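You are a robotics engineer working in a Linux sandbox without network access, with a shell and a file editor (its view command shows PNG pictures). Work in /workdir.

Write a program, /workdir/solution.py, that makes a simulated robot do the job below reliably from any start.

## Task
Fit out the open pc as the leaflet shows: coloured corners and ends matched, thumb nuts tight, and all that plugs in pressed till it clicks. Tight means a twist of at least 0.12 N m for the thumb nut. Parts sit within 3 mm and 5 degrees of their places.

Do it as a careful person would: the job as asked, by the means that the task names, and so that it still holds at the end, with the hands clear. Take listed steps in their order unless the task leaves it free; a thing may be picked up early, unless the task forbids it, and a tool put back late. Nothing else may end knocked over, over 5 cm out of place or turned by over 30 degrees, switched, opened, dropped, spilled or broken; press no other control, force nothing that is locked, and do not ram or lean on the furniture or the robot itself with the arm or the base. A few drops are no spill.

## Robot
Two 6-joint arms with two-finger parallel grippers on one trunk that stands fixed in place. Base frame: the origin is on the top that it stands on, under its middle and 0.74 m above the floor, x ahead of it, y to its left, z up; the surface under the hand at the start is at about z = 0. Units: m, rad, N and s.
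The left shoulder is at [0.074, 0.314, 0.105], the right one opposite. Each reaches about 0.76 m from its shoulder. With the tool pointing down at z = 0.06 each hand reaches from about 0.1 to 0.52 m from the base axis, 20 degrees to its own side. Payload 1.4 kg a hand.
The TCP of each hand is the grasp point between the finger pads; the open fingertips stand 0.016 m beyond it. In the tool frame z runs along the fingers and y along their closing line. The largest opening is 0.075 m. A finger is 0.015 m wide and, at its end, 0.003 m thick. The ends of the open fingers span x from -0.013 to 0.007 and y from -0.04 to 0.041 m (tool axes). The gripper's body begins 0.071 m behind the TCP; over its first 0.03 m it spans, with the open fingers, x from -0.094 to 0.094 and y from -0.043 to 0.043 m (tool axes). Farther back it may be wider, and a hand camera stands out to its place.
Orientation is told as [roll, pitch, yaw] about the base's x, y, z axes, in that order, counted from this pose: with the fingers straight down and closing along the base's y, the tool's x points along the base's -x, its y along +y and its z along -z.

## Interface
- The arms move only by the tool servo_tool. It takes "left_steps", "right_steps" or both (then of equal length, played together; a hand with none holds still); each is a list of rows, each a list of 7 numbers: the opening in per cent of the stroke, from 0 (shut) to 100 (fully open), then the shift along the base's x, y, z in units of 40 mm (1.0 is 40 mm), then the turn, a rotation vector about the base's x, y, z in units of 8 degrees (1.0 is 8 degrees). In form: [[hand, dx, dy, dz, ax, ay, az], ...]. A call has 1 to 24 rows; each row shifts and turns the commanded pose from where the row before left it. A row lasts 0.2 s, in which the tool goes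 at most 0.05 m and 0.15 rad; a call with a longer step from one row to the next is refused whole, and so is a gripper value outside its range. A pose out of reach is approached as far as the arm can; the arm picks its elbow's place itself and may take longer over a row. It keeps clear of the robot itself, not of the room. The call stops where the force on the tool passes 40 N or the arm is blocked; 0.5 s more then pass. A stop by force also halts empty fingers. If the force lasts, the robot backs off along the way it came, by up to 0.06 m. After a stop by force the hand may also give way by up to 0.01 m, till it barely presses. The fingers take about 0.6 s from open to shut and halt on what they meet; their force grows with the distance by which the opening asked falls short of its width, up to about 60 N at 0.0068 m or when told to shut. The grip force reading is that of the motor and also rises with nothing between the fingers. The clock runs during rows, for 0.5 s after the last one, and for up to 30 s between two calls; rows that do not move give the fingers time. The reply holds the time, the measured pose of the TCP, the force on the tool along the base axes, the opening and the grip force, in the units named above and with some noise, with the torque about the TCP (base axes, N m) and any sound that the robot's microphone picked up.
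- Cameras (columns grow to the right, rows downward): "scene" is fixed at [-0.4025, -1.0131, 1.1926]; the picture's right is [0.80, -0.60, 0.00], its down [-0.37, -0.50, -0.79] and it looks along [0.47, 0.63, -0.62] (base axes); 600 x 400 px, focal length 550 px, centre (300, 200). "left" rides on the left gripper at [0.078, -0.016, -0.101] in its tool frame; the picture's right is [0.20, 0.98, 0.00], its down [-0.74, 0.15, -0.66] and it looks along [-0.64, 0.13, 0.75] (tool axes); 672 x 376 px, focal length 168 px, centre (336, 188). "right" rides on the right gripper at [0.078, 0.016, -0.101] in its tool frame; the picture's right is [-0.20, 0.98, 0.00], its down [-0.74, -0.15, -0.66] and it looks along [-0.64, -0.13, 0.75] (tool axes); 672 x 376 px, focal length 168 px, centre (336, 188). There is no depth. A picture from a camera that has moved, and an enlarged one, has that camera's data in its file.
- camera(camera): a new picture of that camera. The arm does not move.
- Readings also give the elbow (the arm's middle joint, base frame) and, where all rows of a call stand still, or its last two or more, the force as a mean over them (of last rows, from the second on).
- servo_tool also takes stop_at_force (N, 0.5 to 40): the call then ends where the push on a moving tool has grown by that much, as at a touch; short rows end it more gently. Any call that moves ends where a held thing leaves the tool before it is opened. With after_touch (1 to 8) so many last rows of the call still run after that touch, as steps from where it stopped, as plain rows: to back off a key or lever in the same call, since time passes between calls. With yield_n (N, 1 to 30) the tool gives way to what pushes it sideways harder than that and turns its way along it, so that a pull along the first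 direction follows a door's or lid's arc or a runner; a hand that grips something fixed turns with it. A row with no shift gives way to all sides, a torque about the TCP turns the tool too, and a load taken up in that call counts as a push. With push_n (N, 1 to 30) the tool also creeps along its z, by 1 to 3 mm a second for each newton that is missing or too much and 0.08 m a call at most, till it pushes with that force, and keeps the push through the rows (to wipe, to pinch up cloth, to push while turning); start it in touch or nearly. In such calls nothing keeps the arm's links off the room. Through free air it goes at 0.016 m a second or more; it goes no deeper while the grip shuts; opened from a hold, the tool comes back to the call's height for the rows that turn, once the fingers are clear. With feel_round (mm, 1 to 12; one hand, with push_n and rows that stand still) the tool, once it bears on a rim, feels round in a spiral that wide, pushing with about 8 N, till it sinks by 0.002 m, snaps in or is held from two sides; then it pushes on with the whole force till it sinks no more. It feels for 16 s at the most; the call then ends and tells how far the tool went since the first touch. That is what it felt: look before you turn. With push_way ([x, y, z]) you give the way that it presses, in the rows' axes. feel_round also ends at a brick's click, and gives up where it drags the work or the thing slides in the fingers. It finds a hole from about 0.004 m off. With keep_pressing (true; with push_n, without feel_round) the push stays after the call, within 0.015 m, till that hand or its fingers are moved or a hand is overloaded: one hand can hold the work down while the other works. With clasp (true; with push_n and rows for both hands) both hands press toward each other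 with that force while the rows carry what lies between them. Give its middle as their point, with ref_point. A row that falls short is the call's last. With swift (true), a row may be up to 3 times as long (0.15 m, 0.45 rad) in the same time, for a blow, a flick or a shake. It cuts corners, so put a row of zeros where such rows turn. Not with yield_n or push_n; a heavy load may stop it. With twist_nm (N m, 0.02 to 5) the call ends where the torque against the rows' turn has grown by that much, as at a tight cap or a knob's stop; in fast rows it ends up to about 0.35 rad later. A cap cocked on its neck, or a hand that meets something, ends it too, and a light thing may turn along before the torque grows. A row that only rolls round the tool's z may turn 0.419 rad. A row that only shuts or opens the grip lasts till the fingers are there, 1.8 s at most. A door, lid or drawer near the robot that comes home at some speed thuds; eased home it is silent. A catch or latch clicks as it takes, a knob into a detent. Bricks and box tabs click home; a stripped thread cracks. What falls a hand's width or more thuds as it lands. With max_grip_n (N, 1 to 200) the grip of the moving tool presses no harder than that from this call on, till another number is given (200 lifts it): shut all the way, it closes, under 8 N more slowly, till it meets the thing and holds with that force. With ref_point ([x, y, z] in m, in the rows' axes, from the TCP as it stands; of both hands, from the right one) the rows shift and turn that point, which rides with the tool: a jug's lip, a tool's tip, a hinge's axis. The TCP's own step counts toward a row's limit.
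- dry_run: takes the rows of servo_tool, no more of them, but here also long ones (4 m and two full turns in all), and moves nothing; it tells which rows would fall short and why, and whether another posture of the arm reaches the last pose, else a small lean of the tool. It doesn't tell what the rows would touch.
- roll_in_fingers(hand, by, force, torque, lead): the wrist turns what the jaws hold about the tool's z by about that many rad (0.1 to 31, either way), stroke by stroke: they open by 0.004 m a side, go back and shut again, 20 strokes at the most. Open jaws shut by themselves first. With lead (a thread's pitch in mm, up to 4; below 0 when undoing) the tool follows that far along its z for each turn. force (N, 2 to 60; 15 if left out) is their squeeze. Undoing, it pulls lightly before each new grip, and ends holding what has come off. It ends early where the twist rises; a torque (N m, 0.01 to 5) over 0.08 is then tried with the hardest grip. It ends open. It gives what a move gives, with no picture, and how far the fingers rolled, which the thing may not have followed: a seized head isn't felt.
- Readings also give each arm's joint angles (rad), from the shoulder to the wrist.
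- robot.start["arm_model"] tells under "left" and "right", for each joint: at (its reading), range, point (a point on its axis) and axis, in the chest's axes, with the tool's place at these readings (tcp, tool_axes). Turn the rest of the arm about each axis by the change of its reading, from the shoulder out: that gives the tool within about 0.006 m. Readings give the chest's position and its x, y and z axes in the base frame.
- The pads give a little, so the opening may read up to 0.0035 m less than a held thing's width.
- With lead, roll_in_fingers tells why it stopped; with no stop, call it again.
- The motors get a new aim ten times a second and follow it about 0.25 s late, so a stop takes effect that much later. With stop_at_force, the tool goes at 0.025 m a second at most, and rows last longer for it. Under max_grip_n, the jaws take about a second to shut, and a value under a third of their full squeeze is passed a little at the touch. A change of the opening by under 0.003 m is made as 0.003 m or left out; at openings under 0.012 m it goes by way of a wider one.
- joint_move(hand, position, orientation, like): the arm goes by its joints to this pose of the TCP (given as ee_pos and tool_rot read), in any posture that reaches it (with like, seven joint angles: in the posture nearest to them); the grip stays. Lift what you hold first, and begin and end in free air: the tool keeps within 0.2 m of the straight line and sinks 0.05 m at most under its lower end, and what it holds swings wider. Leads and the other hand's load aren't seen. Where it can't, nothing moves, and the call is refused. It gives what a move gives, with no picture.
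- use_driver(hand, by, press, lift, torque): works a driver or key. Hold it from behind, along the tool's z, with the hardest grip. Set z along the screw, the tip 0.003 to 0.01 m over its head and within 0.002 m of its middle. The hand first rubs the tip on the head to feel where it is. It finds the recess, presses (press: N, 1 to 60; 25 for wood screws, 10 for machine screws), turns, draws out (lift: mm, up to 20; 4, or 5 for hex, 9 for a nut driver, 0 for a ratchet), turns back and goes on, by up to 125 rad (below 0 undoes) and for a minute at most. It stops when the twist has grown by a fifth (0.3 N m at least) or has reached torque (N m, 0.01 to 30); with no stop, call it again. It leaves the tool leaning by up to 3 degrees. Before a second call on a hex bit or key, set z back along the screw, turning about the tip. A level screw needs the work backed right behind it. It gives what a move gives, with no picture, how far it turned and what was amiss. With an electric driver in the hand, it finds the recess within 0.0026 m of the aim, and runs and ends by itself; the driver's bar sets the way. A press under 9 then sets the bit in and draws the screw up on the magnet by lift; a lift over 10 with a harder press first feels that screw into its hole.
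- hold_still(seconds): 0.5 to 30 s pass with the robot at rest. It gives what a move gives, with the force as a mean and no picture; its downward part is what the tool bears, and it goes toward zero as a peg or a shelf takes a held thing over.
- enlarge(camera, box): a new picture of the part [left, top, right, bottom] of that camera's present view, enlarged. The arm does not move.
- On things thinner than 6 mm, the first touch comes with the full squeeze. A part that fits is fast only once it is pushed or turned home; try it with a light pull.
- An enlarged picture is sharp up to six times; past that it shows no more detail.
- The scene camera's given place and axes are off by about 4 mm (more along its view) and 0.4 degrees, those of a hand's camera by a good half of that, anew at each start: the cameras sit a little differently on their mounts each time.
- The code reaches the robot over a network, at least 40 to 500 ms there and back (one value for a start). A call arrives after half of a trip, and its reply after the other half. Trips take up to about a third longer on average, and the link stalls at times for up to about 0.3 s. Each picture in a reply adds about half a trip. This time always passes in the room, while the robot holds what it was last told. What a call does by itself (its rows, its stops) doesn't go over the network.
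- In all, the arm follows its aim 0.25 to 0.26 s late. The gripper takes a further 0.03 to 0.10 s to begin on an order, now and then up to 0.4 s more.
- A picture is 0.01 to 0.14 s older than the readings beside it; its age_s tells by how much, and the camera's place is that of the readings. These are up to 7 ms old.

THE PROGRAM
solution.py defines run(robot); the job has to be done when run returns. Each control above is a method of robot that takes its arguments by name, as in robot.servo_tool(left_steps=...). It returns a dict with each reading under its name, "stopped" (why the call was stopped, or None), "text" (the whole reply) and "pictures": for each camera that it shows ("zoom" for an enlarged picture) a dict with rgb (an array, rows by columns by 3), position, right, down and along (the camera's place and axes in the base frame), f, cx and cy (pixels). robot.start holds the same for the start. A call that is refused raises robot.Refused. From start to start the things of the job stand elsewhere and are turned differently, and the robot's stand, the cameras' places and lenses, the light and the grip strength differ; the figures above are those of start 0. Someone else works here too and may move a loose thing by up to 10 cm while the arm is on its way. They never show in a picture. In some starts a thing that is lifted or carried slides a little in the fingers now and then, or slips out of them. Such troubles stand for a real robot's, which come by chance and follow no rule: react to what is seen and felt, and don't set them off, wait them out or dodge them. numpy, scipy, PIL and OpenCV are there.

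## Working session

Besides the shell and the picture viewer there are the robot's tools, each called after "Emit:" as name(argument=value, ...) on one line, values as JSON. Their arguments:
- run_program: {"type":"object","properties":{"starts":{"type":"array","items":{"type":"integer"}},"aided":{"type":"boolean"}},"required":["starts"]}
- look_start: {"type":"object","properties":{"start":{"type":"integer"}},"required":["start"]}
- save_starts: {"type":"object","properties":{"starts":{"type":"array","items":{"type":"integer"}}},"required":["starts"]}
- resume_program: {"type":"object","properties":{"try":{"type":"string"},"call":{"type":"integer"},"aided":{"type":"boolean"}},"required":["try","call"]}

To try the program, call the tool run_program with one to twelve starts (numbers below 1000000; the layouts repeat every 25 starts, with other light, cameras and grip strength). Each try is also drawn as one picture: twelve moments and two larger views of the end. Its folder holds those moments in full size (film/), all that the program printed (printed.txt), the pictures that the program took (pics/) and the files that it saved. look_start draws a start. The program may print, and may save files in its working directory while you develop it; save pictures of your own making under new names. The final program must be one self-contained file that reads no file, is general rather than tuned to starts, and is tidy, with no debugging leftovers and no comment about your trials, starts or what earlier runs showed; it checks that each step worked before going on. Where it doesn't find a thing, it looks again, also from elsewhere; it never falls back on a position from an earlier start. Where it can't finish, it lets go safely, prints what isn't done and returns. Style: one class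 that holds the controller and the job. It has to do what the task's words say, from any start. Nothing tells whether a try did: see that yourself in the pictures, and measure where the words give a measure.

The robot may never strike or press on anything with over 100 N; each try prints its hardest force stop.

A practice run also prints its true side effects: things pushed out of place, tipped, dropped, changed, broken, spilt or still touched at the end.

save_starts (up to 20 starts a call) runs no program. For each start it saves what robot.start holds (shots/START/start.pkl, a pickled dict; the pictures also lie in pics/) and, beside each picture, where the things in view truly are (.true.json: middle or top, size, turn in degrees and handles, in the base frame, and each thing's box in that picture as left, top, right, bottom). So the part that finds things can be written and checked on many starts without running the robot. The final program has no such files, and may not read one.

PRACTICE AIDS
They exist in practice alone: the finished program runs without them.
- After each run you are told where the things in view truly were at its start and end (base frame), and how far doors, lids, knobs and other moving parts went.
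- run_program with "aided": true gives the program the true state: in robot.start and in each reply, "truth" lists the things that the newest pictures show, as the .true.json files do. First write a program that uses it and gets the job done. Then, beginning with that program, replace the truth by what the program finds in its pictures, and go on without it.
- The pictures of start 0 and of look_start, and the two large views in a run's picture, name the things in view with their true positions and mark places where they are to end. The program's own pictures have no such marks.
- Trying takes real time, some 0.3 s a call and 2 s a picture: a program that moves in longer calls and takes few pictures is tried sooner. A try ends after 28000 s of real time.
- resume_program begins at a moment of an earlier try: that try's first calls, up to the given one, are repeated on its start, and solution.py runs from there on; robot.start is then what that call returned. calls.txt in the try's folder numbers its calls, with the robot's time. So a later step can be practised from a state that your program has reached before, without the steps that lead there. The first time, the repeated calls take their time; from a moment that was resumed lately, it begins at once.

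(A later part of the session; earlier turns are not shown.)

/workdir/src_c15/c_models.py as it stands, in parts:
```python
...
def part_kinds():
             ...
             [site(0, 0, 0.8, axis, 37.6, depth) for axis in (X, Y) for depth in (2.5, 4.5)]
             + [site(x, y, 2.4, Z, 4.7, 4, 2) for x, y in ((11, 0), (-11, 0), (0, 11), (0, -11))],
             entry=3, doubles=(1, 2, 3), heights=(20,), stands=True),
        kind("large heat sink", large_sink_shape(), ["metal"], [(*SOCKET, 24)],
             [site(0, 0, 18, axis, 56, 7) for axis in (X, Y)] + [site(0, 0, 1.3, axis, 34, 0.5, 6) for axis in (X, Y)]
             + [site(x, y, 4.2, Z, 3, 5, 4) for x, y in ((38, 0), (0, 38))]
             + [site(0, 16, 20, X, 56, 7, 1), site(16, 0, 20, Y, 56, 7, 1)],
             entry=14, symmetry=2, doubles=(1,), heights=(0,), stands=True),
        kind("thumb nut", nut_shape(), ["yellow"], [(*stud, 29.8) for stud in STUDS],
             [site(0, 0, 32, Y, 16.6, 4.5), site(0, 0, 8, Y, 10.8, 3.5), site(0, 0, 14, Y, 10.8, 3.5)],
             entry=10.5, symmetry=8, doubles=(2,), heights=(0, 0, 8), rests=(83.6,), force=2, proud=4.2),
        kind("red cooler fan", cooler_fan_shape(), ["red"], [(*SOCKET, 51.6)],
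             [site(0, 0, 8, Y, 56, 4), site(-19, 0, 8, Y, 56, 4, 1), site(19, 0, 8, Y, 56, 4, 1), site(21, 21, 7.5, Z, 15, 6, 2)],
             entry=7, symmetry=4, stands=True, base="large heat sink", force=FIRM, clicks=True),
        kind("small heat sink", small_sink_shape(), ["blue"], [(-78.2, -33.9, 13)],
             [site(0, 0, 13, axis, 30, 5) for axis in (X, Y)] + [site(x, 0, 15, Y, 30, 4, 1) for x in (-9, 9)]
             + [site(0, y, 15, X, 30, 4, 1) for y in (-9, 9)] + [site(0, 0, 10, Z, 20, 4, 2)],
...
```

```bash
cd /workdir; sed -n '/^\[5[1-9]\]/p;/^\[6[0-9]\]/p;/^\[7[0-9]\]/p;/^\[28[7-9]\]/p;/^\[29[0-5]\]/p' runs/054_start83/log.txt | sed 's/  */ /g' | cut -c1-150; for s in 67 79 80; do echo "#### $s"; grep -E "^==|touch|seen|HEARD|Trying|MOVED|STOPPED|FAILED|shown|plan" runs/054_start$s/log.txt | sed -n '/== 2/,$p' | sed 's/  */ /g; s/F \[[^]]*\]//; s/thumb nut//; s/\(touch\|seen\) \[ *[^ ]* [^ ]* [^ ]* /\1 [/' | cut -c1-110 | head -62; done
```

```text
[51] register right found 0.46 [-0. 0.2 -0. ] [-0.2 0.4 0.8]
[51] load memory module views 2 found 0.63 width 5.9 [ 0.3 -0.1 -0.2 0. 0. 0. ]
[51] seen [ 0. -0.5 0.1 0.8 -0.2 1.9] height 2.4 F [ 5.1 -2. 0.8] in
[52] press 8 moved [-2.3 1. -1.1] F [-0.3 0.6 6.9]
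[53] press 16 moved [-2.2 1.5 -3.2] F [ 0.9 -1.4 14.3]
[54] press 22 moved [-2.4 2.2 -4.7] F [ 1.7 -1.5 21.1]
[55] press 27 moved [-3.4 2.5 -6.5] F [ 1.4 -1.1 24.5]
[56] press 31 moved [-3.5 2.9 -8.9] F [ 1.9 0.2 27.7]
[57] STOPPED stopped in row 6 (left hand): the arm was blocked; the commanded pose is now the measured one
[58] anchored [-0. -0. -0.1 -0.5 0.4 -0. ] F [-6.6 7.6 -1.9]
[58] press 35 moved [-0.8 -0.6 -0.8] F [-6.6 7.6 -1.9]
[58] pressed 35 F [-6.6 7.6 -1.9] silent
[59] anchored [ 0. -0. 0. 0.1 -0.2 -0.3] F [-0.7 1. -1.1]
[62] register left found 0.51 [ 0.4 -0.1 0.1] [ 0. -0.4 -2.2]
[63] register right found 0.45 [-0. 0.2 -0. ] [-0. 0.3 0.7]
[63] load memory module views 2 found 0.59 width 5.9 [ 0. 0. 0. -0.1 0. 0.1]
[287] register right found 0.48 [-0. 0.1 -0.7] [2.8 2.2 0.5]
[287] load memory module views 2 found 0.64 width 5.9 [ 0.1 -0. -0. 0.1 -0.1 -0.2]
[287] seen [-0.4 -0.4 0.1 0.2 0. 3.2] height 3.7 F [ 6. -4.8 0.4] in
[288] press 8 moved [ 0.1 0.9 -1.9] F [ 2.1 -1.6 8. ]
[289] press 16 moved [-0.8 0.5 -3.1] F [-0.5 2. 13.8]
[290] press 22 moved [-0.4 1. -4.4] F [ 0.2 0.6 21.1]
[291] press 27 moved [-1.1 2.3 -7. ] F [-1.2 1. 23.6]
[292] press 31 moved [-2. 2.4 -9.4] F [-0.6 -1.5 27.8]
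[293] press 35 moved [ -2.3 2.9 -12.6] F [ 0.2 0.2 30.3]
[294] HEARD snap
[294] STOPPED stopped in row 5 (left hand): the arm was blocked; the commanded pose is now the measured one
[295] anchored [ 0.1 -0.2 -0.1 -0.4 -0. -1. ] F [-0.5 -0.3 -0.5]
[295] press 38 moved [-0.2 -0.3 -1.3] F [-0.5 -0.3 -0.5]
[295] pressed 38 F [-0.5 -0.3 -0.5] click
#### 67
== 2.0 
[103] plan  holds [0, 0] ends [0.9 0.4] cost inf
[103] plan  holds [2, 11] ends [0.9 0.4] cost 9.3 right hand_over
[103] plan  holds [4, 15] ends [0.9 0.4] cost 6.7 right hand_over
[103] plan  holds [0, 9] ends [0.9 0.4] cost 3.1 right insert
[103] plan  holds [0, 0] ends [0.9 0.4] cost inf
[103] plan  holds [0, 5] ends [0.9 0.4] cost 13.6 right hand_over
[119] plan  holds [1] ends [0.9 0.4] cost 2.0 right insert
[132] shown  found 0.50 choice 0 1.00 0.35 0.87 0.23 0.41 0.15 0.10 0.13
[132] plan  holds [1] ends [0.9 0.4] cost 0.9 right insert
[140] plan  holds [1] ends [0.9 0.4] cost 2.0 right insert
[175] touch [0.6 1. 5.3]  drift [0. 0. 0.] 
[177] seen [1.2 0.6 10.2] height 10.6  rim
[197] touch [0.6 -0. 8.3]  drift [ 0.7 -0.1 0. ] 
[199] seen [-0.1 -0.1 10.8] height 10.9  rim
[219] touch [1.1 0.4 9.2]  drift [ 0.8 -0.2 0. ] 
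[221] seen [0. 0.3 9.6] height 9.7  rim
[240] touch [-0.8 1.4 10.1]  drift [ 1.2 -0.3 0. ] 
[242] seen [0.6 -0.7 9. ] height 9.1  rim
[260] touch [-2.2 0.6 8. ]  drift [ 0.9 -0.7 0. ] 
[262] seen [-6.1 4.1 9.5] height 9.6  
Trying again: the  does not go home.
[272] plan  holds [1] ends [1.1 0.7] cost 4.1 right insert
[274] shown  refused found 0.68 choice 1 0.66 1.00 0.42 0.32 0.35 0.29 0.12 0.29
[274] plan  holds [1] ends [1.2 0.5] cost 1.1 right insert
[281] plan  holds [1] ends [0.9 0.5] cost 5.8 right insert
[310] touch [1.4 -0.9 7.7]  drift [1. 1.6 0. ] 
[312] seen [2. -1.9 8.5] height 8.5  
[324] touch [0.3 -1. 8.6]  drift [1.1 0.3 0. ] 
[326] seen [-1.3 -0.9 8.5] height 8.8  rim
Trying again: the  does not go home.
[336] plan  holds [1] ends [1. 0.8] cost 2.1 right insert
[342] shown  refused found 0.72 choice 0 1.00 0.65 0.57 0.31 0.35 0.23 0.14 0.05
[342] plan  holds [1] ends [1.3 0.6] cost 2.1 right insert
FAILED  Budget('calls')
== 2.1 
[384] plan  holds [0, 0] ends [0.8 0.5] cost inf
[384] plan  holds [2, 11] ends [0.8 0.5] cost 9.6 right hand_over
[384] plan  holds [4, 15] ends [0.8 0.5] cost 6.6 right hand_over
[384] plan  holds [6, 10] ends [0.8 0.5] cost 2.9 right insert
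[384] plan  holds [0, 0] ends [0.8 0.5] cost inf
[384] plan  holds [0, 10] ends [0.8 0.5] cost 13.7 right hand_over
[390] plan  holds [0, 0] ends [0.8 0.5] cost inf
[390] plan  holds [2, 9] ends [0.8 0.5] cost 9.3 right hand_over
[390] plan  holds [4, 15] ends [0.8 0.5] cost 6.6 right hand_over
[390] plan  holds [6, 11] ends [0.8 0.5] cost 2.7 right insert
[390] plan  holds [0, 0] ends [0.8 0.5] cost inf
[390] plan  holds [0, 8] ends [0.8 0.5] cost 14.4 right hand_over
[403] plan  holds [1] ends [0.8 0.5] cost 1.2 right insert
[434] touch [0.6 1.5 3.2]  drift [0. 0. 0.] 
[436] seen [0.5 4.1 3.6] height 4.1  
[457] touch [1.1 -2. 8.7]  drift [-1.7 0.4 0. ] 
[459] seen [1.9 -1.2 10.2] height 10.4  rim
FAILED  Budget('calls')
#### 79
== 2.0 
[102] plan  holds [0, 6] ends [0.4 inf] cost 7.1 right hand_over
[102] plan  holds [5, 6] ends [0.4 inf] cost 6.9 right hand_over
[102] plan  holds [0, 9] ends [0.4 inf] cost 5.9 right hand_over
[102] plan  holds [2, 1] ends [0.4 inf] cost 10.7 left hand_over
[116] plan  holds [1] ends [0.4 inf] cost 5.7 right hand_over
[138] plan  holds [1] ends [0.4 inf] cost 0.4 left insert
[162] touch [-0.1 0. 4.1]  drift [0. 0. 0.] 
[164] seen [-0. 0.2 4.5] height 4.5  in
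== 2.1 
[170] plan  holds [0, 6] ends [0.4 1.8] cost 3.6 right insert
[170] plan  holds [5, 6] ends [0.4 1.8] cost 7.0 right hand_over
[170] plan  holds [2, 1] ends [0.4 1.8] cost 3.2 left insert
[177] plan  holds [0, 6] ends [0.4 1.8] cost 3.6 right insert
[177] plan  holds [5, 6] ends [0.4 1.8] cost 7.0 right hand_over
[177] plan  holds [2, 0] ends [0.4 1.8] cost 3.3 left insert
[196] plan  holds [1] ends [0.4 1.8] cost 2.1 left insert
[220] touch [1.3 0.3 4.2]  drift [0. 0. 0.] 
[222] seen [-0.5 -1. 5.1] height 5.1  in
== 2.2 
[228] plan  holds [0, 6] ends [0.4 2. ] cost 3.6 right insert
[228] plan  holds [5, 6] ends [0.4 2. ] cost 6.9 right hand_over
[244] plan  holds [1] ends [0.4 2. ] cost 2.3 right insert
[271] touch [0.7 -0.9 9.2]  drift [0. 0. 0.] 
[273] seen [1.8 0. 9.8] height 9.9  rim
[293] touch [0.1 0.1 3. ]  drift [0.2 0.7 0. ] 
[294] PC MOVED [ 0. 0. 0.3 -2.9 2.5 0. ]
[295] seen [-4.5 -2.6 5.1] height 5.2  
Trying again: the  does not go home.
[305] plan  holds [1] ends [0.5 5.1] cost 14.5 right hand_over
[326] plan  holds [1] ends [0.4 5.1] cost 9.6 left hand_over
[337] shown  found 0.22 choice 0 1.00 0.61 0.64 0.24 0.42 0.11 0.21
[337] plan  holds [1] ends [0.5 4.9] cost 9.4 left hand_over
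[360] plan  holds [1] ends [0.5 5.1] cost 5.2 right insert
[390] touch [1.1 1.3 8.6]  drift [0. 0. 0.] 
[392] seen [2.2 1.4 10.4] height 10.4  
Trying again: the  does not go home.
[402] plan  holds [1] ends [0.6 7.3] cost 16.7 right hand_over
[428] plan  holds [1] ends [0.4 7.6] cost 12.1 left hand_over
[451] plan  holds [1] ends [0.4 7.4] cost 7.4 right insert
[464] shown  found 0.51 choice 0 1.00 0.52 0.48 0.39 0.26 0.26 0.22 0.17
[464] plan  holds [1] ends [0.4 7.5] cost 8.0 right insert
[475] PC MOVED [ 0. 0. -0.4 1.6 -3.6 0. ]
FAILED  Budget('calls')
#### 80
== 2.0 
[113] plan  holds [0, 0] ends [0.5 1. ] cost inf
[113] plan  holds [7, 13] ends [0.5 1. ] cost 6.0 right insert
[113] plan  holds [0, 0] ends [0.5 1. ] cost inf
[113] plan  holds [3, 5] ends [0.5 1. ] cost 9.5 right hand_over
[113] plan  holds [15, 5] ends [0.5 1. ] cost 6.8 left hand_over
[113] plan  holds [13, 3] ends [0.5 1. ] cost 5.9 left insert
[133] plan  holds [1] ends [0.5 1. ] cost 2.2 left insert
[140] plan  holds [1] ends [0.5 1. ] cost 9.8 left hand_over
[165] plan  holds [1] ends [0.5 1. ] cost 5.1 right hand_over
[185] plan  holds [1] ends [0.5 1. ] cost 0.5 left insert
[203] touch [0.5 -0.8 9.4]  drift [0. 0. 0.] 
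[205] seen [1. -1.3 9.9] height 9.9  rim
[221] touch [0.1 0.8 3.6]  drift [-0.2 -0.7 0. ] 
[223] seen [0.2 0.3 4.1] height 4.1  in
== 2.1 
[229] plan  holds [0, 0] ends [0.4 1. ] cost inf
[229] plan  holds [9, 12] ends [0.4 1. ] cost 5.4 left insert
[229] plan  holds [0, 0] ends [0.4 1. ] cost inf
[229] plan  holds [4, 6] ends [0.4 1. ] cost 9.7 right hand_over
[229] plan  holds [15, 5] ends [0.4 1. ] cost 6.8 left hand_over
[248] plan  holds [1] ends [0.4 1. ] cost 1.8 left insert
[262] shown  found 0.53 choice 0 1.00 0.76 0.92 0.32 0.32 0.21 0.27 0.16
[262] plan  holds [1] ends [0.4 1. ] cost 1.3 left insert
[290] touch [1.5 -0.1 7.5]  drift [0. 0. 0.] 
[292] seen [0.9 -0. 8.7] height 8.7  rim
[313] touch [0.3 0.3 7.1]  drift [0.5 0.5 0. ] 
[315] seen [2.4 0.5 8.5] height 8.6  rim
[331] touch [-0.9 -0.8 7.4]  drift [0.9 1.3 0. ] 
[333] seen [-1.5 -1.1 8.7] height 8.7  rim
[356] touch [0.9 0.7 1.9]  drift [0.8 0.4 0. ] 
[358] seen [3.7 1.1 2.3] height 2.4  
[377] touch [-1. 0.9 7.7]  drift [1.4 1. 0. ] 
[379] seen [-1.6 1.1 8.2] height 8.4  rim
Trying again: the  does not go home.
[389] plan  holds [1] ends [0.7 1.1] cost 2.8 left insert
[393] shown  refused found 0.45 choice 0 1.00 0.73 0.92 0.42 0.42 0.43 0.33 0.30
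[393] plan  holds [1] ends [0.7 1.1] cost 2.6 left insert
[401] plan  holds [1] ends [0.5 1.1] cost 4.8 left insert
[432] touch [-0.5 -0.4 8.7]  drift [1.2 1.4 0. ] 
[434] seen [-1.5 -1.3 10.1] height 10.2  rim
[449] touch [-0.1 -0.9 3.7]  drift [1.1 0.6 0. ] 
[451] seen [0.4 -0.8 4.1] height 4.1  in
== 2.2 
[457] plan  holds [0, 0] ends [0.4 1. ] cost inf
[457] plan  holds [3, 8] ends [0.4 1. ] cost 10.3 left hand_over
[457] plan  holds [15, 5] ends [0.4 1. ] cost 3.2 left insert
[474] plan  holds [1] ends [0.4 1. ] cost 9.8 left hand_over
FAILED  Budget('calls')
```

```bash
cd /workdir; cat dev/sh.py | cut -c1-200; ls runs/054_start67 | grep -E '^v0(19[89]|43[56]|22[01])'; sed -n '/^\[19[5-9]\]/p;/^\[43[2-6]\]/p' runs/054_start67/log.txt | sed 's/  */ /g' | cut -c1-150;  sed -n '/^\[35[5-8]\]/p' runs/054_start80/log.txt | sed 's/  */ /g' | cut -c1-150; sed -n '/^\[27[4-7]\]/p;/^\[29[3-5]\]/p' runs/054_start79/log.txt | sed 's/  */ /g' | cut -c1-150
python3 - <<'EOF'
import cv2,glob,numpy as np
rows=[]
for s,n in ((67,199),(67,436),(80,358),(79,295)):
    ims=[cv2.imread(f) for f in sorted(glob.glob('/workdir/runs/054_start%d/v%04d_load*.jpg'%(s,n)))]
    ims=[cv2.resize(i,(int(i.shape[1]*330/i.shape[0]),330)) for i in ims]
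    r=np.hstack(ims); r=np.pad(r,((0,0),(0,max(0,1200-r.shape[1])),(0,0)))[:,:1200]; rows.append(r)
cv2.imwrite('/tmp/b.png',np.vstack(rows))
EOF
```

```text
import sys,glob,cv2,numpy as np
run=sorted(glob.glob('/workdir/runs/'+sys.argv[1]))[-1]; fs=sorted(glob.glob(run+'/v*.jpg'))
if len(sys.argv)>2:
    sel=[]
    for a in sys.argv[2:]:
        if '-' in a: lo,hi=map(int,a.split('-')); sel+=[f for f in fs if lo<=int(f.split('/v')[-1][:4])<=hi]
        elif a.isdigit(): sel+=[f for f in fs if int(f.split('/v')[-1][:4])==int(a)]
        else: sel+=[f for f in fs if a in f.split('/')[-1]]
    fs=sel
ims=[cv2.imread(f) for f in fs[:12]]; c=1 if len(ims)==1 else 2 if len(ims)<=6 else 3
while len(ims)%c: ims.append(0*ims[0])
im=np.vstack([np.hstack(ims[i:i+c]) for i in range(0,len(ims),c)])
if c==3: im=cv2.resize(im,None,fx=.75,fy=.75,interpolation=cv2.INTER_AREA)
cv2.imwrite('/tmp/b.png',im); print(len(fs))
v0198_base0.jpg
v0199_base0.jpg
v0199_load0.jpg
v0199_load1.jpg
v0220_base0.jpg
v0221_base0.jpg
v0221_load0.jpg
v0221_load1.jpg
v0435_base0.jpg
v0436_base0.jpg
v0436_load0.jpg
v0436_load1.jpg
[197] touch [ 0.1 -0.5 0.2 0.6 -0. 8.3] F [0.4 1.4 4.6] drift [ 0.7 -0.1 0. ] 
[198] register right found 0.39 [-0.2 -0.3 0.3] [ 0.7 1.7 -0.3]
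[198] register right found 0.54 [-0.1 0. 0.1] [ 1.2 1.4 -0.9]
[199] register left found 0.50 [ 0. 0. -0.1] [-0.4 -0.5 1.6]
[199] load thumb nut views 2 found 0.40 width 15.5 [-0.4 0. -0.5 -0.8 -1. 1. ]
[199] seen [-0.6 -0.7 0.3 -0.1 -0.1 10.8] height 10.9 F [0.4 1.4 4.6] rim
[434] touch [ 0.2 -0.5 0.2 0.6 1.5 3.2] F [-1.8 -2.1 3.5] drift [0. 0. 0.] 
[435] register right found 0.38 [ 0.2 0.1 -0.2] [ 1. -1.2 -0.7]
[435] register right found 0.60 [-0. 0.2 -0.4] [ 1.1 -1. 0. ]
[436] register left found 0.21 [-1.3 0.2 -3.5] [-9.1 3.1 5.6]
[436] register left found 0.49 [-0.1 0. -0.4] [-1.4 -1.6 0.1]
[436] load thumb nut views 2 found 0.37 width 15.5 [ 3.5 2.5 3.5 -0.3 -0.4 0.3]
[436] seen [ 5.2 -3.1 -0.2 0.5 4.1 3.6] height 4.1 F [-1.8 -2.1 3.5] 
[356] touch [-0.1 -0.2 0.1 0.9 0.7 1.9] F [-1.2 2.2 3.5] drift [0.8 0.4 0. ] 
[357] register left found 0.51 [ 0.4 -0.2 0.2] [ 1.7 0.1 -1.4]
[358] register right found 0.49 [-0.1 0.1 -0.2] [-1.6 1.3 -0.7]
[358] load thumb nut views 2 found 0.42 width 15.4 [ 0.1 0.6 -0. 0.6 -0.1 -1.1]
[358] seen [ 0. -1.3 0.5 3.7 1.1 2.3] height 2.4 F [-1.2 2.2 3.5] 
[276] register right found 0.35 [ 0.5 0.3 -0.3] [ 2.4 -3.9 0.2]
[276] register right found 0.37 [-0.2 0.3 0.1] [ 0.7 1.4 -0.4]
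[277] register left found 0.35 [-0.2 0.4 -0.3] [-0.2 -0.9 0.5]
[277] register left found 0.40 [-0.2 0.3 -0. ] [ 0.1 -0.8 0.1]
[277] load thumb nut views 2 found 0.50 width 15.3 [-0. 0. -0. -0.1 0. -0.1]
[293] touch [-0.2 -0.6 0.1 0.1 0.1 3. ] F [0.7 2.4 4.8] drift [0.2 0.7 0. ] 
[294] register right found 0.33 [ 0.1 0.4 -0.3] [ 3.6 -2.6 1.8]
[294] register right found 0.24 [-0.1 0.2 -0. ] [2.7 3. 0.5]
[294] PC MOVED [ 0. 0. 0.3 -2.9 2.5 0. ]
[295] register left found 0.38 [-0.2 0.4 -0. ] [-3.1 2. 0.4]
[295] register left found 0.36 [0.1 0.3 0.2] [-2.9 2. -0.3]
[295] load thumb nut views 2 found 0.28 width 15.3 [-0.2 1.6 0.3 -0.2 -0.1 0.4]
[295] seen [ 0.2 0.8 -0.4 -4.5 -2.6 5.1] height 5.2 F [0.7 2.4 4.8] 
```

View /tmp/b.png

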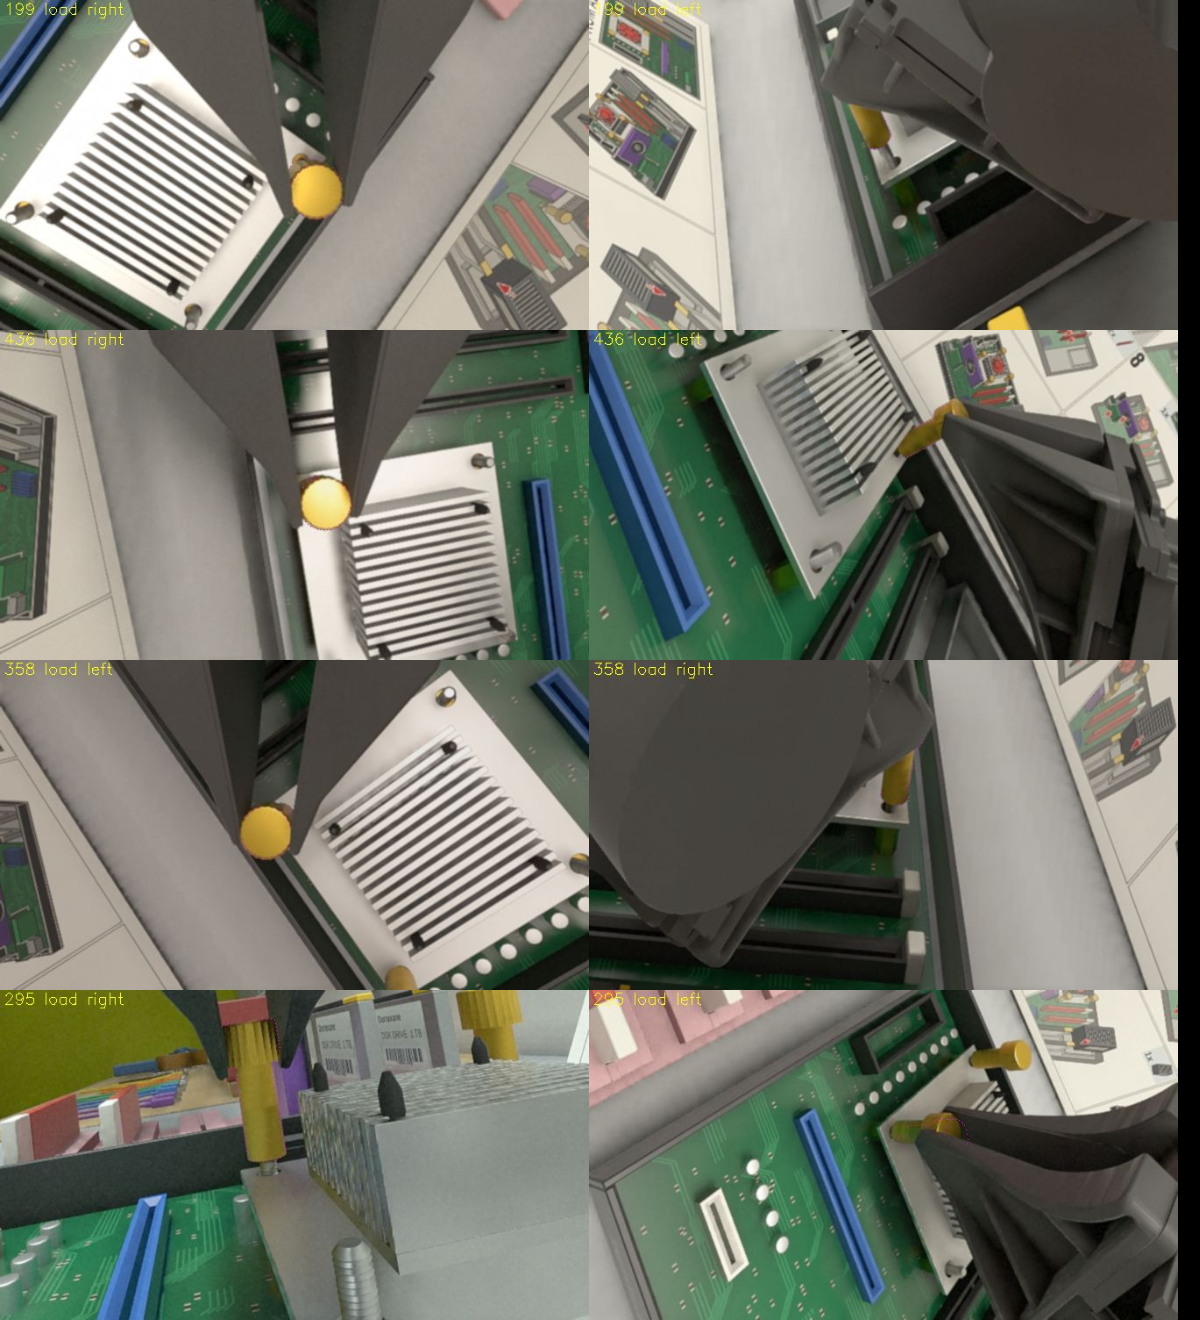

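```bash
cd /workdir; sed -n '/^\[1[1-9][0-9]\]/p;/^\[2[0-5][0-9]\]/p' runs/054_start65/log.txt | grep -v "press [0-9]" | sed 's/  */ /g; s/memory module//' | cut -c1-125 | head -90; grep -n "def memory_shape" -A14 src/c_models.py | cut -c1-170; grep -n "def pc_shape" -A45 src/c_models.py | cut -c1-170
```

```text
[112] register left found 0.54 [ 0.3 -0.1 0.2] [ 1.1 0.3 -1.3]
[113] register right found 0.43 [-0.4 0.1 -0.1] [-0.2 -0.4 -0.1]
[113] load  views 2 found 0.48 width 6.0 [-0.1 0.1 0. -0.1 -0.1 -0.1]
[123] touch [-0.4 -0.1 0.2 0.2 -0.6 5.3] F [ 1.4 -1.8 4.5] drift [0. 0. 0.] 
[124] register left found 0.52 [ 0.3 -0.1 0.4] [ 1.7 0.9 -0.1]
[125] register right found 0.46 [-0.5 0.1 -0.1] [ 0. -0.4 0. ]
[125] load  views 2 found 0.43 width 6.0 [-0.2 -0.2 -0.1 -0. 0.1 0.3]
[125] seen [-0.3 -0.2 0.4 0.9 0.1 6.3] height 6.6 F [ 1.4 -1.8 4.5] rim
[128] register left found 0.52 [ 0.2 -0.1 0.3] [ 2.4 0.6 -1.1]
[129] register right found 0.47 [-0.5 0.1 -0.1] [-0. -0.3 0. ]
[129] load  views 2 found 0.44 width 6.0 [-0. -0. -0. 0. 0. 0.1]
[142] touch [-0.3 -0.1 0. -1. -0.8 3.9] F [ 2.7 -2. 4.6] drift [ 0.3 -0.1 0. ] 
[143] register left found 0.52 [ 0.3 -0.1 0.3] [ 1.6 1.5 -0.5]
[144] register right found 0.46 [-0.5 0.1 -0.1] [-0.1 -0.2 0.1]
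[144] load  views 2 found 0.43 width 6.0 [ 0.1 0.1 0.1 -0. -0. -0. ]
[144] seen [-0.4 0.1 -0. -1.8 -0. 4.4] height 4.6 F [ 2.7 -2. 4.6] rim
[147] register left found 0.41 [-0.3 -0.2 0. ] [1.6 0.8 0.1]
[148] register right found 0.45 [-0.5 0.1 -0.1] [-0.2 -0.1 -0.1]
[148] load  views 2 found 0.40 width 6.0 [ 0.2 -0.3 0.1 -0.9 0.2 1.8]
[168] touch [-0.4 -0.2 0. 0. 0.3 5.6] F [-1. 0.1 1.9] drift [-0.5 -0.4 0. ] 
[169] register left found 0.53 [ 0.4 -0.1 0.2] [ 0.8 0.9 -1. ]
[170] register right found 0.46 [-0.4 0.1 -0.1] [-0.4 0.1 0. ]
[170] load  views 2 found 0.43 width 6.0 [-0.2 0.5 -0.2 0.9 -0.2 -1.8]
[170] seen [ 0.5 0.4 0.5 -1.9 0.2 6.1] height 6.6 F [-1. 0.1 1.9] rim
[173] register left found 0.55 [ 0.2 -0.2 0.2] [ 2. 0.1 -1. ]
[174] register right found 0.47 [-0.4 0.1 -0. ] [-0.3 0.1 -0. ]
[174] load  views 2 found 0.39 width 6.0 [-0.1 -0.1 0.1 -0. 0. -0. ]
[185] touch [-0.3 -0.4 0.3 2.1 0.2 5.7] F [ 2.7 -2.2 5.3] drift [-1.1 -0.2 0. ] 
[186] register left found 0.53 [ 0.2 -0. 0.3] [ 0.9 0.3 -0.5]
[187] register right found 0.46 [-0.4 0.1 -0. ] [-0.5 0.3 -0. ]
[187] load  views 2 found 0.44 width 6.0 [ 0.1 0. 0. 0.1 -0. -0. ]
[187] seen [-0.4 -0.2 0.4 1. 0.3 6.1] height 6.3 F [ 2.7 -2.2 5.3] rim
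[189] felt F [ 0.1 -1.4 11. ] {'stopped': None, 'time_s': 348.5, "left joints allow a turn about the tool's z of": [2.793, -1
[190] anchored [ 0.3 0.3 0. 1.4 -0.6 -1.6] F [ 0.2 0.2 -0.7]
[191] register left found 0.53 [ 0.3 -0.1 0.3] [ 1.1 0.6 -0.9]
[192] register right found 0.46 [-0.4 0.1 -0. ] [-0.7 0.4 0. ]
[192] load  views 2 found 0.44 width 6.0 [ 0. -1.9 0.1 -0.2 -0.1 0.1]
[192] seen [-0.8 -0.9 0.3 0.7 -0. 3.2] height 4.4 F [ 0.2 0.2 -0.7] rim
[200] STOPPED stopped in row 5 (left hand): the arm was blocked; the commanded pose is now the measured one
[201] anchored [ 0.3 -0.2 -0.1 -0.9 -0.2 -0.5] F [ 7.8 -5.1 2.4]
[201] pressed 41 F [ 7.8 -5.1 2.4] silent
[202] anchored [-0.2 0.1 -0. -0. 0.7 0.4] F [-0.4 0.5 -0.7]
[205] register left found 0.54 [ 0.3 -0.2 0.2] [ 2. -0.1 -1.5]
[206] register right found 0.47 [-0.4 0.1 -0. ] [-0.7 0.6 0. ]
[206] load  views 2 found 0.46 width 6.0 [ 0. -0.1 -0. -0.1 0. -0. ]
[226] touch [ 0.2 -0.2 -0.1 1. 0.6 3.1] F [-0.5 0. -3.6] drift [-0.3 -0.1 0. ] 
[227] register left found 0.54 [ 0.3 -0.1 0.5] [ 1.5 -0.8 -1.6]
[228] register right found 0.46 [-0.5 0.1 0.6] [1. 1.6 0.1]
[228] load  views 2 found 0.43 width 6.0 [ 0.1 -1.2 0. -0. -0. 0.1]
[228] seen [-0. -1.2 0.2 1.1 -0.2 3.3] height 4.7 F [-0.5 0. -3.6] rim
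[230] felt F [ 2.7 -2.4 10.5] {'stopped': None, 'time_s': 429.7, "left joints allow a turn about the tool's z of": [2.793, -1
[231] anchored [ 0.2 0.2 -0.1 0.7 0.4 -1.5] F [-0.2 0.1 -0.7]
[232] register left found 0.50 [ 0.3 -0.1 0.8] [ 3.2 2. -0.7]
[233] register right found 0.46 [-0.5 0.1 0.5] [1.2 1.7 0. ]
[233] load  views 2 found 0.46 width 6.0 [-0.2 0. 0.2 -0.1 0. -0. ]
[233] seen [-0.7 -1.3 0.3 0.9 0.3 2.6] height 4.1 F [-0.2 0.1 -0.7] in
[241] STOPPED stopped in row 5 (left hand): the arm was blocked; the commanded pose is now the measured one
[242] anchored [-0. 0.1 -0.1 -0.4 0.3 -0.4] F [ 0.1 0. -2.1]
[242] pressed 41 F [ 0.1 0. -2.1] silent
[243] anchored [ 0.1 -0.1 -0. -0.7 -0.1 -0.1] F [0.5 0.1 0.1]
[246] register left found 0.55 [ 0.3 -0.3 0.8] [ 3.8 1.2 -1.8]
[246] register left found 0.41 [0.1 0. 0.6] [ 2.7 0.2 -0.2]
[247] register right found 0.46 [-0.5 0.1 0.5] [ 1.2 1.8 -0.1]
[247] load  views 2 found 0.46 width 6.0 [-0. 0.4 -0.2 0. 0. 0.1]
[249] anchored [ 0. 0. 0. 0.1 -0.1 -0.2] F [-1.2 -0.2 0.1]
[253] anchored [-0.5 0.2 -0.6 -3.3 -3.6 13. ] F [ 4.4 -4.6 0.4]
[253] plan  holds [1] ends [3.7 6.5] cost 6.2 left insert
[259] register right found 0.13 [0.1 0. 0.2] [-0.1 -1.4 -5.3]
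[259] load  views 1 found 0.59 width 6.0 [-0. -0.3 0.1 0. 0.1 -0. ]
[259] shown  refused found 0.59 choice 0 1.00 0.82 0.86 0.37 0.61 0.13 0.20 0.22 0.63
[259] plan  holds [1] ends [3.7 6.5] cost 6.7 left insert
108:def memory_shape():
109-    return body(box("red", (-66, 44.2), (-3.3, 3.3), (6.1, 35.5)) + box("white", (44.2, 66), (-3.5, 3.5), (6.1, 35.5))
110-                + box("yellow", (-65.7, 65.7), (-0.8, 0.8), (0, 6.1)))
111-
112-
113-def graphics_shape():
114-    solids = box("black", (-0.8, 0.8), (-66, 66.5), (6.7, 61)) + box("yellow", (-0.8, 0.8), (-42.7, 42.7), (0, 6.7))
115-    solids += box("purple", (-13.4, -0.8), (-61.3, 48.1), (7.5, 60.2)) + box("metal", (-14.8, 3.3), (66.5, 67.7), (6.7, 64.7))
116-    solids += rod("black", -11.4, 33.5, [(-13.5, 22.1), (-13.4, 22.1)], 24, X)
117-    return body(solids + rod("metal", -11.4, 33.5, [(-13.6, 8.2), (-13.5, 8.2)], 16, X))
118-
119-
120-def network_shape():
121-    solids = box("green", (-0.8, 0.8), (-34.9, 40.3), (6.7, 52.8)) + box("yellow", (-0.8, 0.8), (-12.3, 12.3), (0, 6.7))
122-    solids += box("green", (-9.2, -0.8), (-26.8, 13.7), (8.7, 52.1)) + box("metal", (-14.8, 3.3), (40.3, 41.5), (6.7, 56.7))
12:def pc_shape():
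13-    """The case and its board, in mm: x away from the robot, y to the left."""
14-    x, y = SOCKET
15-    solids = walls("black", (-110, 110), (-143, 143), (0, 33.8), 2.5)
16-    solids += box("metal", (-107.5, 107.5), (-140.5, 140.5), (0, 6))
17-    solids += box("green", (-103.3, 103.3), (-57.5, 137), (10.4, 12))
18-    solids += box("blue", (-27, -19.4), (22, 115.4), (12, 20))
19-    solids += box("white", (-79.2, -71.5), (78.3, 111.3), (12, 20))
20-    solids += box("ochre", span(x, 17.1), span(y, 17.1), (12, 19))
21-    solids += prism("yellow", [(33.3, 77.7), (17, 77.7), (17, 61.4)], (12, 12.2))
22-    for i, j in SIGNS:
23-        solids += box("black", (x + 19.3 * i, x + 22.3 * i), (y + 13.2 * j, y + 22.3 * j), (12, 21.8))
24-        solids += box("black", (x + 13.2 * i, x + 22.3 * i), (y + 19.3 * j, y + 22.3 * j), (12, 21.8))
25-    for x, y in [(5.1 + 11 * k, 99.7) for k in range(9)] + [(-56.1, 73.7 + 12 * k) for k in range(4)]:
26-        solids += rod("metal", x, y, [(12, 3.05), (18.7, 3.05)], 12)
27-    for x, y in STUDS:
28-        solids += rod("ochre", x, y, [(12, 4.15), (26.8, 4.15)], 12)
29-        solids += rod("metal", x, y, [(26.8, 2.55), (38.5, 2.55), (40.3, 1.3)], 12)
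30-    for y in (-20.8, -46.7):
31-        solids += box("black", (-48, 92.1), span(y, 4.3), (12, 20))
32-        solids += box("white", (92.1, 98.1), span(y, 4.3), (12, 23.6))
33-    for y in (-82.7, -118.7):
34-        solids += walls("black", (-104.1, 1.4), span(y, 8), (6, 28), 1.6)
35-        solids += box("yellow", (1.4, 4.2), span(y, 8), (6, 28))
36-        solids += box("black", (-102.5, -49), span(y, 6.4), (6, 11)) + box("black", (-4, -0.2), span(y, 6.4), (6, 11))
37-    solids += walls("metal", (11, 103.6), (-129.2, -72.1), (6, 20), 1.7)
38-    solids += walls("black", (18.6, 81.6), (111.7, 133.9), (12, 28), 1.7)
39-    solids += walls("black", (-96.7, -59.7), (-52.4, -15.4), (12, 18.2), 1.7)
40-    return body(solids)
41-
42-
43-def rack_shape():
44-    """The slotted foam holder."""
45-    solids = box("pink", (-135, 135), (-80, 80), (0, 8))
46-    for x in (-118, -74, -28, 28):
47-        solids += box("pink", span(x, 14.5), (-74.5, 74.5), (8, 17))
48-    for x in (71, 117):
49-        solids += walls("pink", span(x, 11.5), (-57, 57), (8, 28), 4)
50-    return body(solids)
51-
52-
53-def mat_shape():
54-    """The pegged foam holder."""
55-    solids = box("pink", (-100, 100), (-50, 50), (0, 8)) + box("pink", (-68, -42), (-34, -8), (8, 20))
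56-    solids += walls("pink", (16.4, 84.2), (-39.4, -12.6), (8, 20), 4)
57-    for x in (-78, -34, 10, 54):
```

```bash
cd /workdir; python3 - <<'EOF'
import cv2,glob,numpy as np
rows=[]
for s,n in ((65,125),(65,170),(65,192)):
    ims=[cv2.imread(f) for f in sorted(glob.glob('/workdir/runs/054_start%d/v%04d_load*.jpg'%(s,n)))]
    rows.append(np.hstack(ims))
cv2.imwrite('/tmp/b.png',np.vstack(rows))
EOF
```

```text
(no output)
```

View /tmp/b.png

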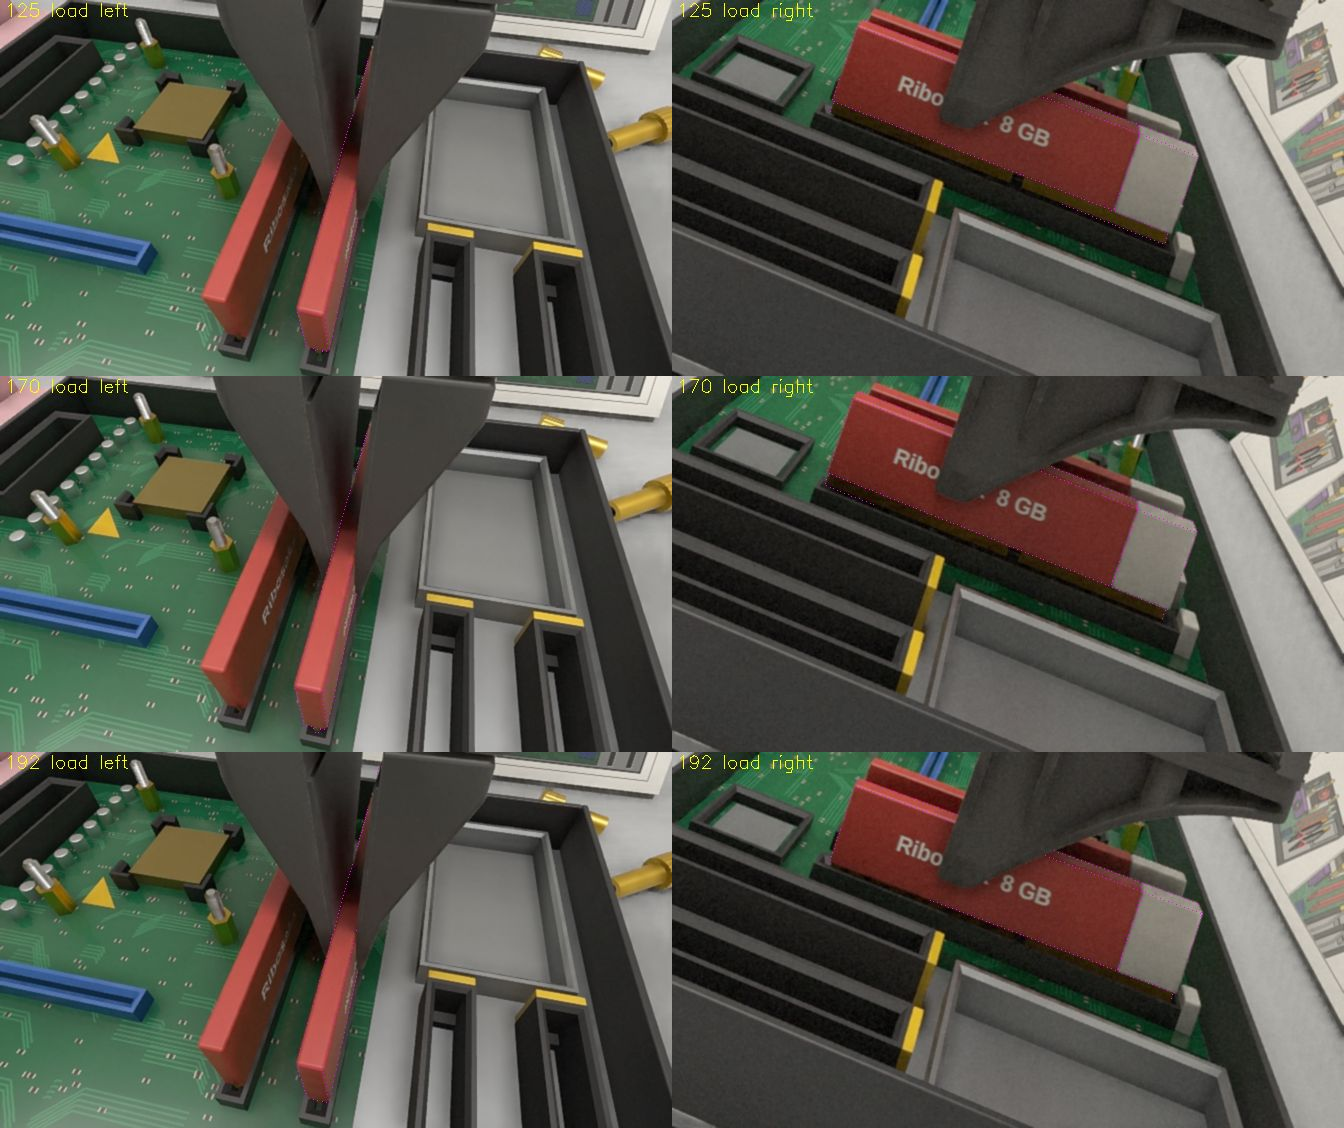

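```bash
cd /workdir; sed -n 1,200p src/g_robot.py | grep -v '#dbg' | cut -c1-170 | sed -n 20,200p
```

```text
        self.note(robot.start)
        for arm in self.arms:
            arm.aim = read_pose(robot.start, arm.name)
            whole = robot.start["pictures"][arm.name]
            arm.given_mount = arm.mount = inverse(arm.aim) @ camera_pose(whole)
            arm.lens = Record(f=whole["f"], centre=np.array([whole["cx"], whole["cy"]]),
                              size=np.array(whole["rgb"].shape[1::-1]))
        self.stand = np.eye(4)
        self.pc = Record(kind=None, shape=pc_shape(), pose=None, astray=False)
        self.kinds = part_kinds()
        self.things = []
        self.fixtures = relief([(fixtures_shape(), np.eye(4))], np.zeros(MAP_SIZE))[..., 0] * np.float32(1e-4)
        self.clutter = np.zeros(MAP_SIZE // 2, np.float32)
        self.ground = self.fixtures
        self.levels = None

    # ------------------------------------------------------------ where the arms are

    def note(self, reply):
        """Takes in the readings of a reply."""
        for arm in self.arms:
            joints = read_joints(reply, arm.name, arm.side)
            arm.play = np.clip(arm.play - (joints - arm.joints), -PLAY, PLAY)
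            arm.joints = joints
            arm.width = reply[arm.name + "_gripper_width"]
            arm.force = np.array(reply[arm.name + "_wrist_force"])
            arm.torque = np.array(reply[arm.name + "_ft_torque"])
        self.time = reply["time_s"]
        self.clicks += str(reply.get("heard")).count("snap") - str(reply.get("heard")).count("pop")
        return reply

    def other(self, arm):
        return self.arms[arm is self.arms[0]]

    def links(self, arm, joints):
        """Where the arm truly is at these readings."""
        joints = joints + arm.offsets
        links = chain(arm.side, joints + sag(arm.side, joints))
        return Record(tool=self.stand @ links.tool, points=apply(self.stand, links.points))

    def tool(self, arm):
        return self.links(arm, arm.joints + arm.play).tool

    def solve(self, arm, tool):
        """The readings at which the tool truly has this pose."""
        joints = unchain(arm.side, inverse(self.stand) @ tool)
        return joints - sag(arm.side, joints) - arm.offsets

    def reach(self, arm, joints):
        return np.minimum(leeway(joints), leeway(joints + arm.offsets))

    def displaced(self, arm, tool, shifts):
        """The readings that carry the pads from this pose by each shift; the hand turns where a joint is at its limit."""
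        start, tools = self.solve(arm, tool), shifted(tool, shifts)
        low = np.minimum(JOINT_LOW + 0.03 - np.minimum(arm.offsets, 0), start)
        high = np.maximum(JOINT_HIGH - 0.03 - np.maximum(arm.offsets, 0), start)
        joints = np.tile(start, (len(shifts), 1))
        for _ in range(10):
            links, reached = chain(arm.side, joints), self.links(arm, joints).tool
            levers = np.cross(links.axes, apply(links.tool, PAD)[:, None] - links.points)
            slopes = np.concatenate([0.03 * links.axes, levers], -1)
            turns = log_rot(tools[:, :3, :3] @ np.swapaxes(reached[:, :3, :3], 1, 2))
            misses = np.c_[0.03 * turns, apply(tools, PAD) - apply(reached, PAD)][..., None]
            for _ in range(3):
                step = np.linalg.solve(slopes @ np.swapaxes(slopes, 1, 2) + 1e-5 * np.eye(6), slopes @ misses)[..., 0]
                slopes[np.where(step < 0, joints <= low, joints >= high)] = 0
            joints = np.clip(joints + step / np.maximum(length(step) / 0.15, 1)[:, None], low, high)
        return joints

    def present(self, without=()):
        """All that is known to rest on the table or in the PC."""
        held = [arm.load.part for arm in self.arms if arm.load]
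        return [thing for thing in [self.pc] + self.things
                if thing.pose is not None and not any(thing is t for t in [*without, *held])]

    def scene(self, without=()):
        return [(thing.shape, thing.pose) for thing in self.present(without)]

    def chart(self, *without):
        self.levels = relief(self.scene(without), self.ground)

    def room(self, arm, joints, opening, load=None, company=None):
        """The least distance of the arm and its load from the things and from company, at each row of joints."""
        links = self.links(arm, joints)
        hand = hand_skin(arm.side)
        points = hand_points(arm.side, links.tool, opening)
        room = (room_over(self.levels, points, np.where(hand.room > 0, 1, 2.5)) - hand.room).min(-1)
        _, upper, elbow, pitch, wrist, _ = np.moveaxis(links.points[..., None, :], -3, 0)
        limbs = np.concatenate([elbow + k * (pitch - elbow) for k in np.linspace(0, 1, 6)] + [wrist], -2)
        room = np.minimum(room, room_over(self.levels, limbs).min(-1) - 0.04)
        rough = points[..., hand.room > 3 * MM, :]
        if load:
            carried = apply(links.tool @ load.pose, load.part.shape.skin)
            room = np.minimum(room, room_over(self.levels, carried).min(-1))
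            rough = np.concatenate([rough, carried], -2)
        room = np.minimum(room, room_along(upper, elbow, rough).min(-1) - 0.04)
        room = np.minimum(room, 1.5 * room_to_trunk(arm.side, joints, opening))
        if company:
            room = np.minimum(room, self.room_from(company, np.concatenate([points, rough], -2), limbs))
        return room

    def room_from(self, arm, points, limbs):
        """The least distance of each row of points, and of limbs around them, from this arm."""
        links = self.links(arm, arm.joints)
        joints = np.r_[links.points[1:5], [apply(links.tool, [-0.044, 0, -0.1])]]
        bones = list(zip(joints, joints[1:]))
        room = np.min([room_along(a, b, limbs).min(-1) - 0.09 for a, b in bones]
                      + [room_along(a, b, points[..., ::5, :]).min(-1) - 0.055 for a, b in bones[:3]], 0)
        near = length(points[:, 0] - links.tool[:3, 3]) < 0.35
        if near.any():
            local = apply(inverse(links.tool), points[near])
            beside = room_beside(hand_solids(arm.side, round(arm.width, 3)), local)
            if arm.load:
                beside = np.minimum(beside, room_beside(arm.load.part.shape.bulk, apply(inverse(arm.load.pose), local)))
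            room[near] = np.minimum(room[near], beside.min(-1))
        return room

    # ------------------------------------------------------------ moving

    def send(self, arm, aims, rest=0, **options):
        """Commands these read poses, a row each; gives the reply of the last call."""
        aims = np.concatenate([[arm.aim], aims, np.repeat([aims[-1] if len(aims) else arm.aim], rest, 0)])
        moves = gap(aims[:-1], aims[1:])
        counts = np.int32(np.maximum(length(moves[:, :3]) / 0.149, length(moves[:, 3:]) / 0.049)) + 1
        aims = np.concatenate([aims[:1]] + [nudged(aim, np.outer(np.arange(1, count + 1) / count, move))
                                            for aim, move, count in zip(aims, moves, counts)])
        turns = log_rot(aims[1:, :3, :3] @ np.swapaxes(aims[:-1, :3, :3], 1, 2)) / (8 * DEG)
        shifts = np.diff(aims[:, :3, 3], axis=0) / 0.04
        rows = np.c_[np.full(len(turns), arm.opening / STROKE * 100), shifts, turns]
        for first in range(0, len(rows), 24):
            reply = self.note(self.robot.servo_tool(**{arm.name + "_steps": rows[first:first + 24].tolist()}, **options))
            arm.aim = aims[first:first + 25][-1]
            reply["halt"] = reply["stopped"] or next((key for key in reply if "out of reach" in key), None)
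            if reply["halt"]:
                self.anchor(arm)
                break
        if arm.load and "left the tool" in str(reply["halt"]):
            self.miss_load(arm)
        return reply

    def unhindered(self, arm, reply):
        if reply["halt"]:
            raise Trouble(f"the {arm.name} arm was held up ({reply['halt']})")

    def paced(self, arm, waypoints, pace=1.0):
        """Read poses, a row each, that lead through these joint angles, easing in and out."""
        corners = np.r_[[unchain(arm.side, arm.aim)], waypoints]
        dense = np.concatenate([np.linspace(a, b, 20, endpoint=False) for a, b in zip(corners, corners[1:])]
                               + [corners[-1:]])
        tools = chain(arm.side, dense).tool
        steps = gap(tools[:-1], tools[1:])
        effort = np.r_[0, np.cumsum(np.maximum(length(steps[:, :3]) / 0.145, length(steps[:, 3:]) / 0.045) + 1e-9)]
        count = max(1, math.ceil(effort[-1] / pace + min(1.5, effort[-1])))
        speeds = np.minimum(1, np.minimum(np.arange(count) + 0.8, count - np.arange(count) - 0.3) / 2)
        speeds = np.minimum(speeds * effort[-1] / speeds.sum(), 1)
        marks = np.cumsum(speeds)
        if marks[-1] < effort[-1] - 1e-6:
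            marks = np.linspace(0, effort[-1], count + 1)[1:]
        return chain(arm.side, np.stack([np.interp(marks, effort, column) for column in dense.T], -1)).tool

    def glide(self, arm, waypoints, pace=1.0, rest=0):
        self.unhindered(arm, self.send(arm, self.paced(arm, waypoints, pace), rest))

    def anchor(self, arm):
        """Sets the command to where the hand is, so that it is known from here on."""
        arm.aim = here = chain(arm.side, arm.joints).tool
        angles = Rotation.from_matrix(here[:3, :3] @ DOWNWARD).as_euler("xyz")
        try:
            self.note(self.robot.joint_move(hand=arm.name, position=here[:3, 3].tolist(), orientation=angles.tolist(),
                                            like=np.insert(arm.joints, 2, 0).tolist()))
        except self.robot.Refused as refusal:
            print(f"The {arm.name} arm stays as it is: {refusal}.")

    def room_for(self, arm, joints):
        """The room that the arm, as it now is, would have at each row of joints."""
        opening = arm.width if arm.load else max(arm.opening, arm.width)
        return self.room(arm, joints, opening, arm.load, self.other(arm))

    def headroom(self, arm, tool):
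```

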